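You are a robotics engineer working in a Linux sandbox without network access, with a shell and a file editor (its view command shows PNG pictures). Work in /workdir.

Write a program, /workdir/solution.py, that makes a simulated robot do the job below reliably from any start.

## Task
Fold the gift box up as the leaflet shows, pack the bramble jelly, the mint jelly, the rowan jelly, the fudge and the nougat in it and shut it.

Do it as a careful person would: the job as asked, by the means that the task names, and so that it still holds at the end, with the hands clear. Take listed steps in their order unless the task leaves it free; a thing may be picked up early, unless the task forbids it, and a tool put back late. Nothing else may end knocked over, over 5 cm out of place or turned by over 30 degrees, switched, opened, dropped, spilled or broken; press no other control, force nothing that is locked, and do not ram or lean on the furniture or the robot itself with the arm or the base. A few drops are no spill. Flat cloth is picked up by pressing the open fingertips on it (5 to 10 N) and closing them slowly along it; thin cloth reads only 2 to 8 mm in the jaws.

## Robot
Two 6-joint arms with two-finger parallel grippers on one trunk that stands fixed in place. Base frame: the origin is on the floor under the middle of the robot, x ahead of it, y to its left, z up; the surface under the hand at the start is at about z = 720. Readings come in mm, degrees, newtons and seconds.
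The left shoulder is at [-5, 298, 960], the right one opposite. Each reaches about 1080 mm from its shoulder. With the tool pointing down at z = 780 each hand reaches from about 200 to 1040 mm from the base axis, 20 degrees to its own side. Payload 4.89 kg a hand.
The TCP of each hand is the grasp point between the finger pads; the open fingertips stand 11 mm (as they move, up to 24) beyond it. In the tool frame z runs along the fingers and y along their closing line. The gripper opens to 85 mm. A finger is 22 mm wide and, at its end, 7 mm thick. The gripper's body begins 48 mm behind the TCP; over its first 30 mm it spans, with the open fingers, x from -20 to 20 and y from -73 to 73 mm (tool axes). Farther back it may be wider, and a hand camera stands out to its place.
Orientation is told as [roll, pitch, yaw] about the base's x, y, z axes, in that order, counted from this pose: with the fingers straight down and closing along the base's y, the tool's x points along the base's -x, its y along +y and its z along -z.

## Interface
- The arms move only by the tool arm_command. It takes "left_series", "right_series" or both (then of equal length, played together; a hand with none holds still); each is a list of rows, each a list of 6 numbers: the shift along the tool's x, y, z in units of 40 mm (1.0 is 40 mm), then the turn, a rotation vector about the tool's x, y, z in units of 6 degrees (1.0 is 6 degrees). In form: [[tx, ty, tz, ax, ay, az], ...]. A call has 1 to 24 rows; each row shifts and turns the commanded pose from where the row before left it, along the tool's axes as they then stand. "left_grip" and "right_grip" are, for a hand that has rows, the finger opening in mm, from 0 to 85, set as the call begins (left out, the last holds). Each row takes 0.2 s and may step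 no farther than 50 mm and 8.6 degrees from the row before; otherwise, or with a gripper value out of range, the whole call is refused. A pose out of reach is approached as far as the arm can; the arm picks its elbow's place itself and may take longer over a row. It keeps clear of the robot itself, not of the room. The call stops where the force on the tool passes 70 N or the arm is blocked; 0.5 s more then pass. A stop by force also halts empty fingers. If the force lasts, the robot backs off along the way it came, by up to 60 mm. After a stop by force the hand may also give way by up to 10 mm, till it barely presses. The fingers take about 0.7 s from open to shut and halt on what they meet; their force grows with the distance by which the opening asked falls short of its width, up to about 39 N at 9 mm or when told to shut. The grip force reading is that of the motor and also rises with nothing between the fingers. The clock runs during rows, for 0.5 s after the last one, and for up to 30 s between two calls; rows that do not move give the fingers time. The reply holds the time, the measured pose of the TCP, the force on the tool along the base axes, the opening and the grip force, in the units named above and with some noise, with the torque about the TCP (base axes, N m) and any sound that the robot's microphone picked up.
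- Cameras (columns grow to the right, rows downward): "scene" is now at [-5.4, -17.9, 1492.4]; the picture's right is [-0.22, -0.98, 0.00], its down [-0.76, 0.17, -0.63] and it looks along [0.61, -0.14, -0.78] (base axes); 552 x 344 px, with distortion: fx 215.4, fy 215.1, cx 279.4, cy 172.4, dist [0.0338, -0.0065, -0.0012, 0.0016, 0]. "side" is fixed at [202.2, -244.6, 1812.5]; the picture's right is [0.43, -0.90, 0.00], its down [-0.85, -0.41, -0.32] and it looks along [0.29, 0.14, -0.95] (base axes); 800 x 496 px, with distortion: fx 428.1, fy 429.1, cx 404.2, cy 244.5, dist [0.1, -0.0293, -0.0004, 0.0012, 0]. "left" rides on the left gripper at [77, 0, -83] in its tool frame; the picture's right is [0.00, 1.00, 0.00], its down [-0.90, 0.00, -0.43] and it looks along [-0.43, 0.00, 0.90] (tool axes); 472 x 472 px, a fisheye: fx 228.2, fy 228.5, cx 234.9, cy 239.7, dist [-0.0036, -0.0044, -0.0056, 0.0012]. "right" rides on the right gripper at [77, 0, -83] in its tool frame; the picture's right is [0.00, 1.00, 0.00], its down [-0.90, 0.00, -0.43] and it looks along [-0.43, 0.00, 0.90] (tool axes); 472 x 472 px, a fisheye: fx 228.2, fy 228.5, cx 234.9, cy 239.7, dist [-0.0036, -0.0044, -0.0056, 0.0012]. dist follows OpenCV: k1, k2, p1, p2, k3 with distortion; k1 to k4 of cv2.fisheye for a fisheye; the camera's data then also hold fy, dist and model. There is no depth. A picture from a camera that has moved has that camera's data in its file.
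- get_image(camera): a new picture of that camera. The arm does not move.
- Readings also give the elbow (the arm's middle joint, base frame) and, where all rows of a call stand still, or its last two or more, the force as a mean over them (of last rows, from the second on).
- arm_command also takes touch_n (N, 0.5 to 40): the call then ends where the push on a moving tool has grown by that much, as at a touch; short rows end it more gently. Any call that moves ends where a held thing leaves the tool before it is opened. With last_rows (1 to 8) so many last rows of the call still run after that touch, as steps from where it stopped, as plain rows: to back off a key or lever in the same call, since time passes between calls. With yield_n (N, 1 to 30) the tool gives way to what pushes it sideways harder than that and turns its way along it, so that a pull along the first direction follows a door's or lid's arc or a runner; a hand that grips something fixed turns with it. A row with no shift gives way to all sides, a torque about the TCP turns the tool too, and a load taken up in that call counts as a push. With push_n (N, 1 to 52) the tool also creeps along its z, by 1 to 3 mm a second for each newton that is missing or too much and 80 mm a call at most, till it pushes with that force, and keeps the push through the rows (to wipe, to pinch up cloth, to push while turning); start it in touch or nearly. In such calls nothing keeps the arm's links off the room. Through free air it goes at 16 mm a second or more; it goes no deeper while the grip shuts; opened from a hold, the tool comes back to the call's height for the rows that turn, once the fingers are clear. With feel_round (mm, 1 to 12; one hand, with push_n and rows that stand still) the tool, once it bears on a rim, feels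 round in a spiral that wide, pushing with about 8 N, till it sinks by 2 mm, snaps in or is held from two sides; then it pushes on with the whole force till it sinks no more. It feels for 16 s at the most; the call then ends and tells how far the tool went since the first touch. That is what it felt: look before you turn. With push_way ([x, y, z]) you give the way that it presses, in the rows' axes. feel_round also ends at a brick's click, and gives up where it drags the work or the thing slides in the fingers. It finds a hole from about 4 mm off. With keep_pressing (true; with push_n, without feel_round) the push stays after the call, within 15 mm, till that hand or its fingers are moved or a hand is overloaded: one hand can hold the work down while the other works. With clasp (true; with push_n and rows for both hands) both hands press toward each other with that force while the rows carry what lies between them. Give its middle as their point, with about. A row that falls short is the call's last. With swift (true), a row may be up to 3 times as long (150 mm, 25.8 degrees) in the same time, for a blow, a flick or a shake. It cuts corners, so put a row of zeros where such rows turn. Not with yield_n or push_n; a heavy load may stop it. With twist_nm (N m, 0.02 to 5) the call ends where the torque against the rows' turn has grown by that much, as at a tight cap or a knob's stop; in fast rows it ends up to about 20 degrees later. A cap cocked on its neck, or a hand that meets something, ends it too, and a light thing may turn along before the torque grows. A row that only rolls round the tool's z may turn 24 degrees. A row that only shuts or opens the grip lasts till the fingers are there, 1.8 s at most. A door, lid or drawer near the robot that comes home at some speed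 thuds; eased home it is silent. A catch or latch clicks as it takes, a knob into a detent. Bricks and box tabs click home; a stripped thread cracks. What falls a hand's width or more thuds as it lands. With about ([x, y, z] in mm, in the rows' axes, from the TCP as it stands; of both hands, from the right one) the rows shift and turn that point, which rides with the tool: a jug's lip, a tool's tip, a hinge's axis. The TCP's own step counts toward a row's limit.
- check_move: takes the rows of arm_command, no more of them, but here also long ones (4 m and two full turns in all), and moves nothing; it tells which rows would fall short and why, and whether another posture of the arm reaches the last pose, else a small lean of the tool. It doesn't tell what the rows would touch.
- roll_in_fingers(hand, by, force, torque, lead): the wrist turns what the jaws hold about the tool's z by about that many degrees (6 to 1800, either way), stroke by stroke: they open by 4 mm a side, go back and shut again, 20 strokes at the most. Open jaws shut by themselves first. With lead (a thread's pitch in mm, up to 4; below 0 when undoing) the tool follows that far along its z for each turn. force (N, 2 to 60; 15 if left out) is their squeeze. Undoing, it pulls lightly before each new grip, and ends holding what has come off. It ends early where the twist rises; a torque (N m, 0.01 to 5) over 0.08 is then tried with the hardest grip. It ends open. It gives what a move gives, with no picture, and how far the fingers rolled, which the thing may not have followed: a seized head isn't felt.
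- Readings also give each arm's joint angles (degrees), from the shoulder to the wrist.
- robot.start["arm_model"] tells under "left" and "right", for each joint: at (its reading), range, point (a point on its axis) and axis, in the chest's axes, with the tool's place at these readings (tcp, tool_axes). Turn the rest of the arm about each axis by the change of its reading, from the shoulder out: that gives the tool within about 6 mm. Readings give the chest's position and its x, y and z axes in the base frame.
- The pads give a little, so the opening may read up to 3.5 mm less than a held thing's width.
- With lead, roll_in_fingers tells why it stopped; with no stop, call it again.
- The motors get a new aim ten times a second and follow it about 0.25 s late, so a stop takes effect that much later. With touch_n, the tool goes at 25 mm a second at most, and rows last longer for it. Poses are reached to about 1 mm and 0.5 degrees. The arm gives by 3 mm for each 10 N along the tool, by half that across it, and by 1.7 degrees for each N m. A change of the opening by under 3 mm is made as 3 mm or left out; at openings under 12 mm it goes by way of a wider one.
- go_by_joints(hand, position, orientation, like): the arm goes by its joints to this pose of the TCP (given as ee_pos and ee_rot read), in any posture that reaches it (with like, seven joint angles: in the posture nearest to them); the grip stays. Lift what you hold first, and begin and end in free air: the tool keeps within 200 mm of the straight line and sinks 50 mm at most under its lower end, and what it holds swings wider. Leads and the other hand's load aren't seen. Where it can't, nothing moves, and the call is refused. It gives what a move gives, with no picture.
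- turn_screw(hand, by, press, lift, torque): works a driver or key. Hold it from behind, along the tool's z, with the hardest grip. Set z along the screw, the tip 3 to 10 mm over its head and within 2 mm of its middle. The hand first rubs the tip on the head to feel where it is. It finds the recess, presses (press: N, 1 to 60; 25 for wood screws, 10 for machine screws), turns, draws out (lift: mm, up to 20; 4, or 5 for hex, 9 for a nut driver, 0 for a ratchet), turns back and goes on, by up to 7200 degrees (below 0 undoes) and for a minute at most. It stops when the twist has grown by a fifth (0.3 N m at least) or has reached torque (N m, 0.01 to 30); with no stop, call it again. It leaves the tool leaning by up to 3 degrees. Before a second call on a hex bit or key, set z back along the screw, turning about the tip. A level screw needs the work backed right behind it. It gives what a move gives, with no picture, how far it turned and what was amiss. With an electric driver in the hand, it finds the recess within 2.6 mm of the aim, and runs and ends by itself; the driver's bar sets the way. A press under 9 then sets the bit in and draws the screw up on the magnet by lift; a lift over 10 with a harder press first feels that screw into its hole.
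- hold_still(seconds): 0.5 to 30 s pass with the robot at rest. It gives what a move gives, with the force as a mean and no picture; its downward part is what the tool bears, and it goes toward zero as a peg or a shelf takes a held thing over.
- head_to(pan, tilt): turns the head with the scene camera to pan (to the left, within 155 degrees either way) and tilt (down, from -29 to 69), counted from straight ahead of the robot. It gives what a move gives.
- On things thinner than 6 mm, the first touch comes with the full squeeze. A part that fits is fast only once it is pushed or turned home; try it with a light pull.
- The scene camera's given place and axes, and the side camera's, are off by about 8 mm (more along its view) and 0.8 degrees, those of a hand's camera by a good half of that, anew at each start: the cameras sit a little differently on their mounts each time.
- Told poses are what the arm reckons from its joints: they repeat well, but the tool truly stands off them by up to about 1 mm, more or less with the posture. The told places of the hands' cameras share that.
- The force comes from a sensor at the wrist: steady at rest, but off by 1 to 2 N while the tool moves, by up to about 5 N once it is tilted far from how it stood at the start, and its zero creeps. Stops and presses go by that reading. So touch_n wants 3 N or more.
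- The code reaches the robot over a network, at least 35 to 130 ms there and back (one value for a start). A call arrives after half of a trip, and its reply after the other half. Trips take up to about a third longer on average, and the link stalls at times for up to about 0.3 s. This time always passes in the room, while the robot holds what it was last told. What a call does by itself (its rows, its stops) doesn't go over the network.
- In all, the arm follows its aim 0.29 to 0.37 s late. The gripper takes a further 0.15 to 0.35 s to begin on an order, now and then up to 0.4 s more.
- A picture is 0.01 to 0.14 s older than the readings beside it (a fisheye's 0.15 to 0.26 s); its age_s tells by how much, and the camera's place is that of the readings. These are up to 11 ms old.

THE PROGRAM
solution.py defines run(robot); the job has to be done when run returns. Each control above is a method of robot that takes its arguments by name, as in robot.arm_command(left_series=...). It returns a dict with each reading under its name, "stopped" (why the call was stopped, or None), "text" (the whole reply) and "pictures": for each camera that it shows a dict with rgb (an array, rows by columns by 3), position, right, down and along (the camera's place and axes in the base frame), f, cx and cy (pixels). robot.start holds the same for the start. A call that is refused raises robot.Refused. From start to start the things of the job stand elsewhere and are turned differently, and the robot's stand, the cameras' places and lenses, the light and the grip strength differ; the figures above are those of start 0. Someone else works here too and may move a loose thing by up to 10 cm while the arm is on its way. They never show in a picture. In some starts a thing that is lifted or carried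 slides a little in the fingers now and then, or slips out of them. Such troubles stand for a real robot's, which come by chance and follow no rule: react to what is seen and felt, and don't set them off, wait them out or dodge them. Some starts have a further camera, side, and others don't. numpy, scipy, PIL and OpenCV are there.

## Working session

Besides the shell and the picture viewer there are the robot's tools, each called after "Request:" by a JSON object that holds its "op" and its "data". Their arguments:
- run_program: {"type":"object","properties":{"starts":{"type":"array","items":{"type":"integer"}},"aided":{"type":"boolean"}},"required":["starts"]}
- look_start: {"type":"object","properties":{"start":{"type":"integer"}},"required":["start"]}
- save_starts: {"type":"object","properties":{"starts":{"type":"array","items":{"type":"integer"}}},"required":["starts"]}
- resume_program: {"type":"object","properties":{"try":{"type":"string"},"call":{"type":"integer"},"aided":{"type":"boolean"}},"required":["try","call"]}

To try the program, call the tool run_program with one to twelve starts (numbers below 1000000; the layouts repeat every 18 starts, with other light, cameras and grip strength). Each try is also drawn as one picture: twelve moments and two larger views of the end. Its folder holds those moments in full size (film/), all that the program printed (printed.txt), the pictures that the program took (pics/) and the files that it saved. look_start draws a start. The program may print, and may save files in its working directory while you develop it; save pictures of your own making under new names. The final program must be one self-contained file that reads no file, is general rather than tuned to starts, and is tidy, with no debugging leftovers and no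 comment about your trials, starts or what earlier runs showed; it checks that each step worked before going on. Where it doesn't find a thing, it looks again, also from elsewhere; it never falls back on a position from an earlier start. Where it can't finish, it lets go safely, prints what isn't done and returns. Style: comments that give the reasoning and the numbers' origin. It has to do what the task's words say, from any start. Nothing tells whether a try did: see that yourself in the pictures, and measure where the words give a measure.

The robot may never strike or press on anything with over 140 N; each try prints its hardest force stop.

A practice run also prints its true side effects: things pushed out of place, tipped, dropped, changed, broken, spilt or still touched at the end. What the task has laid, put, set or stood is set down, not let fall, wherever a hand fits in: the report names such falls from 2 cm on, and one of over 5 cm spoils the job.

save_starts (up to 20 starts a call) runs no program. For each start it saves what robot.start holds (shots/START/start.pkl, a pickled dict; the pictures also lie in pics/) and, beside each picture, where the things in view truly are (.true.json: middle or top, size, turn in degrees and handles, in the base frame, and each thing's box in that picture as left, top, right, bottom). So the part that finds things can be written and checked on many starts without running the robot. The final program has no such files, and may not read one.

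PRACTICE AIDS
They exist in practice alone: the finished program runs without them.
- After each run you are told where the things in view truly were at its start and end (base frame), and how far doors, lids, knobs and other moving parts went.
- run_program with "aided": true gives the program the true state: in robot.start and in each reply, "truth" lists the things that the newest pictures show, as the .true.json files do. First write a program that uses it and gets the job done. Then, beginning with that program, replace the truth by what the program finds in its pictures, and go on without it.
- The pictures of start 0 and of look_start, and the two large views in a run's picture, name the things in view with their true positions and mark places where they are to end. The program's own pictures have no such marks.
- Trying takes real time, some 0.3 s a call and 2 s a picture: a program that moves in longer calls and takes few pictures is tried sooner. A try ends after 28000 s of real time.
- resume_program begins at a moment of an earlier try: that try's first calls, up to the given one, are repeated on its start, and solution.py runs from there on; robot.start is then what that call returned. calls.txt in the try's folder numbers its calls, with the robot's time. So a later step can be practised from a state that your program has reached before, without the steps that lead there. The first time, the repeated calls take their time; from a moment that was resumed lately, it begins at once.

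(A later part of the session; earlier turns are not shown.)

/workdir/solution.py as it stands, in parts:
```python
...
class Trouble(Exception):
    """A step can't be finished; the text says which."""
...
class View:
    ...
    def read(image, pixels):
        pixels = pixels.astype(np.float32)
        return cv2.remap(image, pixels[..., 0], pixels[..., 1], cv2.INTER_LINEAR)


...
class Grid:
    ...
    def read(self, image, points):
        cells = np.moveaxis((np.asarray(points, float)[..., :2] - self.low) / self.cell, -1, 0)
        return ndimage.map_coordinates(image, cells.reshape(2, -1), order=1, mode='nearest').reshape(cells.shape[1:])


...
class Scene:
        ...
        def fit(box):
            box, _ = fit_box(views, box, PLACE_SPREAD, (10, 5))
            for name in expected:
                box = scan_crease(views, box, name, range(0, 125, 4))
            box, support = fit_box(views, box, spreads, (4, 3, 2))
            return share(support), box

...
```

```bash
cd /workdir && grep -n "176" src/*.py && grep -n "def shut_lid" -A75 src/h_fold.py
```

```text
src/h_fold.py:443:        if total < 176:
425:    def shut_lid(self):
426-        arms, scene, hand = self.arms, self.scene, self.lid_hand
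427-        total = self.find_lid('lid')
428-        if total < 160:
429-            self.stand_lid_up(total)
430-            self.tuck_flap()
431-        else:
432-            arms.go(hand, shifted(self.on_lid(160), 40 * Z), grip=0)
433-        # Flush is 180; the rest makes up for the arm's give under 15 N.
434-        arms.go(hand, *[self.on_lid(total) for total in np.arange(170, 183, 0.5)], touch_n=15)
435-        arms.wait(self.DWELL)
436-        arms.go(hand, shifted(arms.aim[hand], 25 * Z), step=2)
437-        scene.box.update({'left wing': 90, 'right wing': 90, 'flap': 90})
438-        views = self.overview()
439-        # Seen from above, a lid that is slightly ajar hides in the tray's outline; a low view shows it.
440-        arms.go(self.front_hand, tool_at(self.frame(), (-110, -90, 130), turn(Y, -30) @ DOWN))
441-        total = scene.follow_lid(views + scene.look(self.front_hand))
442-        arms.lift_both(scene.level() + 200)
443-        if total < 176:
444-            raise Trouble('the lid does not stay shut')
```

```bash
cd /workdir && python3 - <<'E'
p='src/h_fold.py'
s=open(p).read()
old="""        if total < 176:
            raise Trouble('the lid does not stay shut')"""
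new="""        # A shut lid reads about 3 degrees under 180, as its edges sink behind the walls; 4 more allow for the fit.
        if total < 173:
            raise Trouble('the lid does not stay shut')"""
assert old in s
open(p,'w').write(s.replace(old,new))
E
python3 dev/build.py final && python3 dev/unused.py; awk 'length > 120' solution.py; wc -l solution.py; python3 -m py_compile solution.py && cp solution.py dev/solution_070.py && rm -rf dev/src_070 && cp -r src dev/src_070; cat solution.py | sed -n 1,420p
```

```text
unused def run
1863 solution.py
"""Fold the mailer-type gift box, pack three jars and two cartons in it, and shut it.

Lengths are in mm, angles in degrees, forces in N. A pose is a 4 x 4 matrix in the base frame.
The box's own frame lies on the table under the middle of its base, with y toward the lid.
"""
import math
import re
from contextlib import suppress
from functools import partial
from itertools import product

import cv2
import numpy as np
from scipy import ndimage
from scipy.spatial.transform import Rotation

HANDS = ('left', 'right')
X, Y, Z = np.eye(3)
DOWN = np.diag([-1., 1., -1.])   # the tool's axes at roll, pitch and yaw zero


class Trouble(Exception):
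    """A step can't be finished; the text says which."""


# ---------------------------------------------------------------- geometry

def unit(v):
    v = np.asarray(v, float)
    return v / np.linalg.norm(v)


def heading(deg):
    """The plane unit vector at that angle."""
    return np.array([math.cos(math.radians(deg)), math.sin(math.radians(deg))])


def wrap(deg, period=360):
    return (deg + period / 2) % period - period / 2


def turn(axis, deg):
    return cv2.Rodrigues(unit(axis) * math.radians(deg))[0]


def pose(point=(0, 0, 0), axes=np.eye(3)):
    result = np.eye(4)
    result[:3, :3], result[:3, 3] = axes, point
    return result


def shifted(start, by):
    return pose(start[:3, 3] + by, start[:3, :3])


def carry(frame, points):
    """Points given in a frame, told in that frame's parent."""
    return np.asarray(points, float) @ frame[:3, :3].T + frame[:3, 3]


def step_between(a, b):
    """Shift and rotation vector (degrees) from pose a to pose b, along a's axes."""
    back = a[:3, :3].T
    return back @ (b[:3, 3] - a[:3, 3]), Rotation.from_matrix(back @ b[:3, :3]).as_rotvec(degrees=True)


def blend(a, b, share):
    shift, spin = step_between(a, b)
    return a @ pose(shift * share, Rotation.from_rotvec(spin * share, degrees=True).as_matrix())


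# ---------------------------------------------------------------- the blank

# The blank's cut, measured on hand-camera pictures rectified onto the table.
CARD = 3.0                                   # thickness; the creases turn about its mid-plane
SIDE_X, SIDE_HEIGHT, EAR_Y = 96.6, 50.7, 83.3
FRONT_Y, WALL_HEIGHT, TOP_WIDTH, INNER_HEIGHT = -86.5, 50.9, 7.0, 47.4
BACK_Y, LID_Y, FLAP_Y, FLAP_HEIGHT = 86.7, 137.6, 300.8, 41.8
WING_X, WING_HEIGHT = 91.6, 42.9
TOP_Y = FRONT_Y - WALL_HEIGHT
INNER_Y = TOP_Y - TOP_WIDTH


class Panel:
    """A flat piece of the blank. Its outline starts and ends on the crease that carries it."""

    def __init__(self, parent, crease, outward, outline, creased=()):
        self.parent = parent
        self.crease = np.array([*crease, CARD / 2])
        self.outward = np.array([*outward, 0.])
        self.outline = np.array(outline, float)
        self.cut = [i not in creased and i != len(outline) - 1 for i in range(len(outline))]


def cut_blank():
    def across(*half):
        return list(half) + [(-x, y) for x, y in reversed(half)]

    panels = {
        'base': Panel(None, (0, 0), (0, 1), across((SIDE_X, FRONT_Y), (SIDE_X, BACK_Y)), (0, 1, 2)),
        'front wall': Panel('base', (0, FRONT_Y), (0, -1), across((SIDE_X, FRONT_Y), (SIDE_X, TOP_Y)), (1,)),
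        'wall top': Panel('front wall', (0, TOP_Y), (0, -1), across((93.3, TOP_Y), (93.3, INNER_Y)), (1,)),
        'inner wall': Panel('wall top', (0, INNER_Y), (0, -1), across(
            (93.3, INNER_Y), (90.8, -191.8), (69, -191.8), (68, -194.7), (37, -194.7), (36, -191.8))),
        'back wall': Panel('base', (0, BACK_Y), (0, 1), across((SIDE_X, BACK_Y), (SIDE_X, LID_Y)), (1,)),
        'lid': Panel('back wall', (0, LID_Y), (0, 1), across((WING_X, LID_Y), (WING_X, FLAP_Y)), (0, 1, 2)),
        'flap': Panel('lid', (0, FLAP_Y), (0, 1), across((86.8, FLAP_Y), (75.2, FLAP_Y + FLAP_HEIGHT)))}
    for name, sx in (('left', -1), ('right', 1)):
        rim = SIDE_X + SIDE_HEIGHT
        panels[f'{name} side'] = Panel('base', (sx * SIDE_X, 0), (sx, 0), [
            (sx * x, y) for x, y in ((SIDE_X, -EAR_Y), (rim, -EAR_Y), (rim, EAR_Y), (SIDE_X, EAR_Y))], (0, 2))
        for end, sy in (('front', -1), ('back', 1)):
            panels[f'{name} {end} ear'] = Panel(f'{name} side', (0, sy * EAR_Y), (0, sy), [
                (sx * x, sy * y) for x, y in ((100, EAR_Y), (100, 141.5), (135, 141.5), (145.4, 121), (145.4, EAR_Y))])
        panels[f'{name} wing'] = Panel('lid', (sx * WING_X, 0), (sx, 0), [
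            (sx * x, y) for x, y in ((WING_X, 143), (104, 148), (117, 160.5), (126.5, 175), (134.5, 190.5),
                                     (134.5, 276.6), (WING_X, 293.6))])
    return panels


def edge_samples(panels, spacing=6):
    """Points along all outlines: their panel, place, outward normal, and whether the edge is a cut."""
    rows = []
    for index, panel in enumerate(panels.values()):
        ends = np.roll(panel.outline, -1, axis=0)
        sense = np.sign(np.sum(panel.outline[:, 0] * ends[:, 1] - panel.outline[:, 1] * ends[:, 0]))
        for a, b, cut in zip(panel.outline, ends, panel.cut):
            count = int(np.linalg.norm(b - a) / spacing) - 1
            along = unit(b - a)
            for i in range(count):
                rows.append((index, *(a + (b - a) * (i + 1) / (count + 1)), along[1] * sense, -along[0] * sense, cut))
    rows = np.array(rows)
    return rows[:, 0].astype(int), rows[:, 1:3], rows[:, 3:5], rows[:, 5] > 0


PANELS = cut_blank()
CREASES = [name for name in PANELS if name != 'base']
EDGE_PANEL, EDGE_POINT, EDGE_NORMAL, EDGE_CUT = edge_samples(PANELS)


def in_polygon(points, polygon):
    x, y = points[:, :1], points[:, 1:]
    a, b = polygon, np.roll(polygon, -1, axis=0)
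    spans = (a[:, 1] > y) != (b[:, 1] > y)
    crossing = a[:, 0] + (y - a[:, 1]) * (b[:, 0] - a[:, 0]) / (b[:, 1] - a[:, 1] + 1e-9)
    return np.sum(spans & (x < crossing), axis=1) % 2 == 1


class Box(dict):
    """Where the box stands (x, y, z, yaw) and how far each crease is folded from flat."""

    def __init__(self, *values, **more):
        super().__init__(dict.fromkeys(CREASES, 0.))
        self.update(*values, **more)

    def but(self, changes):
        return Box({**self, **changes})

    def frame(self):
        return pose((self['x'], self['y'], self['z']), turn(Z, self['yaw']))

    def mirror(self):
        """1 if the box's own x leads away from the robot, else -1."""
        return 1 if heading(self['yaw'])[0] > 0 else -1

    def working_frame(self):
        """The box's own frame, mirrored if need be so that x leads away from the robot."""
        return self.frame() @ np.diag([self.mirror(), 1., 1., 1.])

    def hands(self):
        """The hand at the front wall's end and the hand at the lid's end."""
        return ('right', 'left')[::self.mirror()]

    def toward(self, other, share):
        return self.but({key: self[key] + share * (wrap(other[key] - self[key]) if key == 'yaw' else
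                                                   other[key] - self[key]) for key in ('x', 'y', 'yaw')})

    def distance(self, other):
        """How far the other box is shifted, and how far it is turned."""
        return math.hypot(other['x'] - self['x'], other['y'] - self['y']), abs(wrap(other['yaw'] - self['yaw']))

    def frames(self):
        """For each panel, the pose that takes it from the flat blank to its present place."""
        frames = {'base': self.frame()}
        for name in CREASES:
            panel = PANELS[name]
            fold = turn((panel.outward[1], -panel.outward[0], 0), self[name])
            frames[name] = frames[panel.parent] @ pose(panel.crease - fold @ panel.crease, fold)
        return np.array(list(frames.values()))

    def first_hit(self, eye, points, skip):
        """At which share of the way from eye to each point the card is first met, own panel aside."""
        nearest = np.full(len(points), np.inf)
        for index, (frame, panel) in enumerate(zip(self.frames(), PANELS.values())):
            back = np.linalg.inv(frame)
            start = carry(back, eye)
            rays = carry(back, points) - start
            share = (CARD / 2 - start[2]) / (rays[:, 2] + 1e-9)
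            hit = (share > 0) & (skip != index) & in_polygon(start[:2] + rays[:, :2] * share[:, None], panel.outline)
            nearest = np.where(hit, np.minimum(nearest, share), nearest)
        return nearest


# ---------------------------------------------------------------- pictures

WOOD = np.float32([198, 146, 88])   # the table's usual colour; scaling it to this undoes light and colour cast


class Camera:
    """What is learnt about a hand camera: its mount's error (shift in mm, turn in degrees) and its colour cast."""

    def __init__(self):
        self.error, self.gain = np.zeros(6), None

    def balance(self, rgb):
        """The picture scaled so that the wood in it has its usual colour."""
        if self.gain is None:
            # A cast can shift the wood's hue by 10 degrees, but it stays the yellowest thing in a view from above.
            yellow = rgb @ (1, 1, -2)
            self.gain = WOOD / np.median(rgb[yellow >= np.percentile(yellow, 90)], axis=0)
        rgb = np.float32(rgb * self.gain)
        # Exposure follows the scene, so each picture is adjusted once more.
        hue, strength, value = np.moveaxis(cv2.cvtColor(rgb / 255, cv2.COLOR_RGB2HSV), -1, 0)
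        wood = (hue > 23) & (hue < 45) & (strength > 0.4) & (value > 0.3)
        return rgb * (WOOD / np.median(rgb[wood], axis=0)) if wood.sum() > 1000 else rgb


class View:
    """A hand camera's picture."""

    def __init__(self, camera, picture):
        self.camera, self.lens = camera, picture
        self.told = pose(picture['position'], Rotation.from_matrix(
            np.column_stack([picture[key] for key in ('right', 'down', 'along')])).as_matrix())
        self.balanced = camera.balance(picture['rgb'].astype(np.float32))
        # Green minus red is high on the card's faces and negative on wood, floor and cut edges.
        self.green = cv2.GaussianBlur(self.balanced[..., 1] - self.balanced[..., 0], (0, 0), 0.6)
        self.light = self.balanced[..., :2].mean(axis=2)

    def frame(self):
        error = self.camera.error
        return self.told @ pose(error[:3], cv2.Rodrigues(np.radians(error[3:]))[0])

    def eye(self):
        return self.frame()[:3, 3]

    def pixels(self, points):
        frame, lens = self.frame(), self.lens
        local = (points - frame[:3, 3]) @ frame[:3, :3]
        radius = np.maximum(np.hypot(local[..., 0], local[..., 1]), 1e-9)
        angle = np.arctan2(radius, local[..., 2])
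        scale = angle * np.polyval([*lens['dist'][::-1], 1], np.minimum(angle, 1.5) ** 2) / radius
        return np.stack([lens['cx'] + lens['f'] * scale * local[..., 0],
                         lens['cy'] + lens['fy'] * scale * local[..., 1]], axis=-1)

    def shows(self, pixels):
        """Inside the picture and inside the lens's circle, which ends 1.08 rad off the axis."""
        off = np.hypot(pixels[..., 0] - self.lens['cx'], pixels[..., 1] - self.lens['cy'])
        size = np.array(self.green.shape[::-1])
        return (off < 1.05 * self.lens['f']) & np.all((pixels > 3) & (pixels < size - 4), axis=-1)

    @staticmethod
    def read(image, pixels):
        pixels = pixels.astype(np.float32)
        return cv2.remap(image, pixels[..., 0], pixels[..., 1], cv2.INTER_LINEAR)


def on_panels(frames, panels, points):
    return np.einsum('nij,nj->ni', frames[panels, :3, :3], points) + frames[panels, :3, 3]


def visible_edges(view, box):
    """The model's edge points that should show as a step from green to not green in this view."""
    frames, eye = box.frames(), view.eye()
    local_eye = np.einsum('pji,pj->pi', frames[:, :3, :3], eye - frames[:, :3, 3])[EDGE_PANEL]
    points = np.column_stack([EDGE_POINT, np.where(local_eye[:, 2] > CARD / 2, CARD, 0)])
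    normals = np.column_stack([EDGE_NORMAL, np.zeros(len(points))])
    tangents = np.column_stack([-EDGE_NORMAL[:, 1], EDGE_NORMAL[:, 0], np.zeros(len(points))])
    world = on_panels(frames, EDGE_PANEL, points)
    pixels = view.pixels(world)
    along = view.pixels(on_panels(frames, EDGE_PANEL, points + tangents)) - pixels
    out = view.pixels(on_panels(frames, EDGE_PANEL, points + normals)) - pixels
    across = along[:, ::-1] * (1, -1) / (np.linalg.norm(along, axis=1, keepdims=True) + 1e-9)
    across *= np.sign(np.sum(across * out, axis=1, keepdims=True))
    sight = local_eye - points
    distance = np.linalg.norm(sight, axis=1)
    facing = np.sum(sight * normals, axis=1) / distance
    # A brown cut face shows against the green if it is a pixel wide; other edges need the table behind them.
    cut_shows = EDGE_CUT & (facing * CARD * view.lens['f'] / distance > 1) & (np.abs(sight[:, 2]) > 0.1 * distance)
    beside = on_panels(frames, EDGE_PANEL, points + 5 * normals)
    outline = np.isinf(box.first_hit(eye, beside, EDGE_PANEL)) & (np.abs(sight[:, 2]) > 0.25 * distance)
    unhidden = (1 - box.first_hit(eye, world, EDGE_PANEL)) * distance < 2
    keep = (cut_shows | outline) & unhidden & view.shows(pixels)
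    return np.flatnonzero(keep), points[keep], pixels[keep], across[keep]


def match_edges(view, box, reach):
    """For each visible edge point, the step in the picture within reach pixels of it."""
    index, points, pixels, across = visible_edges(view, box)
    if not len(index):
        return index, points, pixels, across, np.zeros(0, bool), np.zeros(0, bool)
    offsets = np.arange(-reach - 3, reach + 3.1, 0.5)
    lines = pixels[:, None] + across[:, None] * offsets[:, None]
    green, light = view.read(view.green, lines), view.read(view.light, lines)
    fall = green[:, 4:-8] - green[:, 8:-4]
    # The black fingers also end the green; they stay dark beyond the step.
    real = (green[:, 2:-10] > 0.12 * light[:, 2:-10]) & (light[:, 12:] > 0.62 * light[:, :-12])
    nearness = 1 - 0.3 * (offsets[6:-6] / reach) ** 2
    best = np.clip(np.argmax(fall * real * nearness, axis=1), 1, fall.shape[1] - 2)
    rows = np.arange(len(index))
    before, peak, after = (fall[rows, best + k] for k in (-1, 0, 1))
    found = real[rows, best] & (peak > 0.1 * light[rows, best]) & (peak >= before) & (peak >= after)
    offset = offsets[6 + best] + 0.25 * (after - before) / np.maximum(2 * peak - before - after, 1e-6)
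    black = (light < 70) & (green < 0.25 * light)   # the wood's light is 172; shaded card is dark but stays green
    covered = black[:, len(offsets) // 2 - 5] | black[:, len(offsets) // 2 + 5]
    return index, points, pixels + across * offset[:, None], across, found, covered & ~found


def match_silhouette(views, box, choices):
    """The box with that one of the changes whose panels cover the most green and the least else."""
    votes = [np.where(view.green > 0.12 * view.light, 1, -1 * (view.light > 70)) for view in views]
    rims = np.insert(EDGE_POINT, 2, CARD / 2, axis=1)

    def score(change):
        points, total = on_panels(box.but(change).frames(), EDGE_PANEL, rims), 0
        for view, vote in zip(views, votes):
            pixels, inside = view.pixels(points).round().astype(np.int32), np.zeros(vote.shape, np.uint8)
            for index in range(len(PANELS)):
                cv2.fillPoly(inside, [pixels[EDGE_PANEL == index]], 1)
            total += vote[inside > 0].sum()
        return total

    return box.but(max(choices, key=score))


def fit_box(views, box, spreads, reaches=(10, 5, 3, 2), mount_spread=None):
    """Move the model onto the pictures' edges by robust Gauss-Newton steps.

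    spreads names the values to fit and how far each may be off. With mount_spread the cameras'
    mounts are fitted as well. Returns the box, and for each panel the number of its edge points
    that lie on a step in the pictures and the number that should.
    """
    prior, box = box, Box(box)
    unknowns = [(box, key, prior[key], spread) for key, spread in spreads.items()]
    if mount_spread is not None:
        cameras = dict.fromkeys(view.camera for view in views)
        unknowns += [(camera.error, i, 0, spread) for camera in cameras for i, spread in enumerate(mount_spread)]
    stiffness = np.array([1 / spread for *_, spread in unknowns])
    for reach in reaches:
        matches = [match_edges(view, box, reach) for view in views]

        def misses():
            frames = box.frames()
            return np.concatenate([
                np.sum((view.pixels(on_panels(frames, EDGE_PANEL[index], points)) - seen) * across, axis=1)
                for view, (index, points, seen, across, _, _) in zip(views, matches)])

        index, found, covered = (np.concatenate([match[k] for match in matches]) for k in (0, 4, 5))
        # Creases are rounded, so they tell less than cuts; neighbouring points share their errors.
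        trust = found * np.where(EDGE_CUT[index], 0.7, 0.3)
        for _ in range(3):
            miss, slopes = misses(), []
            for store, key, _, _ in unknowns:
                store[key] += 0.05
                slopes.append((misses() - miss) / 0.05)
                store[key] -= 0.05
            weight = trust / np.sqrt(1 + (miss / (0.25 * reach)) ** 2)
            drift = np.array([store[key] - centre for store, key, centre, _ in unknowns])
            change = np.linalg.lstsq(np.vstack([np.array(slopes).T * weight[:, None], np.diag(stiffness)]),
                                     -np.concatenate([miss * weight, drift * stiffness]), rcond=None)[0]
            for (store, key, _, _), amount in zip(unknowns, change):
                store[key] += amount
    good = found & (np.abs(misses()) < 1.5)
    return box, {name: (int(np.sum(good[EDGE_PANEL[index] == i])), int(np.sum(~covered[EDGE_PANEL[index] == i])))
                 for i, name in enumerate(PANELS)}


# ---------------------------------------------------------------- finding things

class Item:
    """A thing to pack: a glass jar (white disc in a coloured lid) or a cream carton (coloured label on top)."""

    def __init__(self, name, colour, is_jar, slot):
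        self.name, self.colour, self.is_jar, self.slot = name, colour, is_jar, slot
        self.size = np.array((43, 43, 42) if is_jar else (70, 42, 24))
        self.radius = 21.5 if is_jar else 41
        self.frame = None   # at its middle, with z toward its top
        self.lost = False   # it has been out of the hand's control, and may lie anywhere and anyhow

    @property
    def place(self):
        return self.frame[:2, 3]

    def stand(self, place, yaw, floor_z):
        self.frame = pose((*place, floor_z + self.size[2] / 2), turn(Z, yaw))

    def upright(self):
        return self.frame[2, 2] > 0.97

    def half_height(self):
        return self.size[np.argmax(np.abs(self.frame[2, :3]))] / 2

    def outline(self):
        """Points round its top and its foot, as seen from above."""
        rim = np.array([heading(angle) for angle in range(0, 360, 15)])
        if not self.is_jar:
            rim /= np.abs(rim).max(axis=1, keepdims=True)
        return carry(self.frame, np.vstack([np.insert(rim, 2, z, axis=1) for z in (-1, 1)]) * self.size / 2)[:, :2]


def things_to_pack():
    """In the order asked. The slots, in the box's frame, leave room for fingers, wings and flap."""
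    return [Item('bramble jelly', 'purple', True, (-57, 37)), Item('mint jelly', 'lime', True, (0, 37)),
            Item('rowan jelly', 'red', True, (57, 37)), Item('fudge', 'red', False, (-33, -29)),
            Item('nougat', 'blue', False, (33, -29))]


def colour_masks(rgb):
    """Colour classes, by hue, saturation and value as measured once the wood is balanced to WOOD."""
    hue, strength, value = np.moveaxis(cv2.cvtColor(rgb / np.float32(255), cv2.COLOR_RGB2HSV), -1, 0)
```

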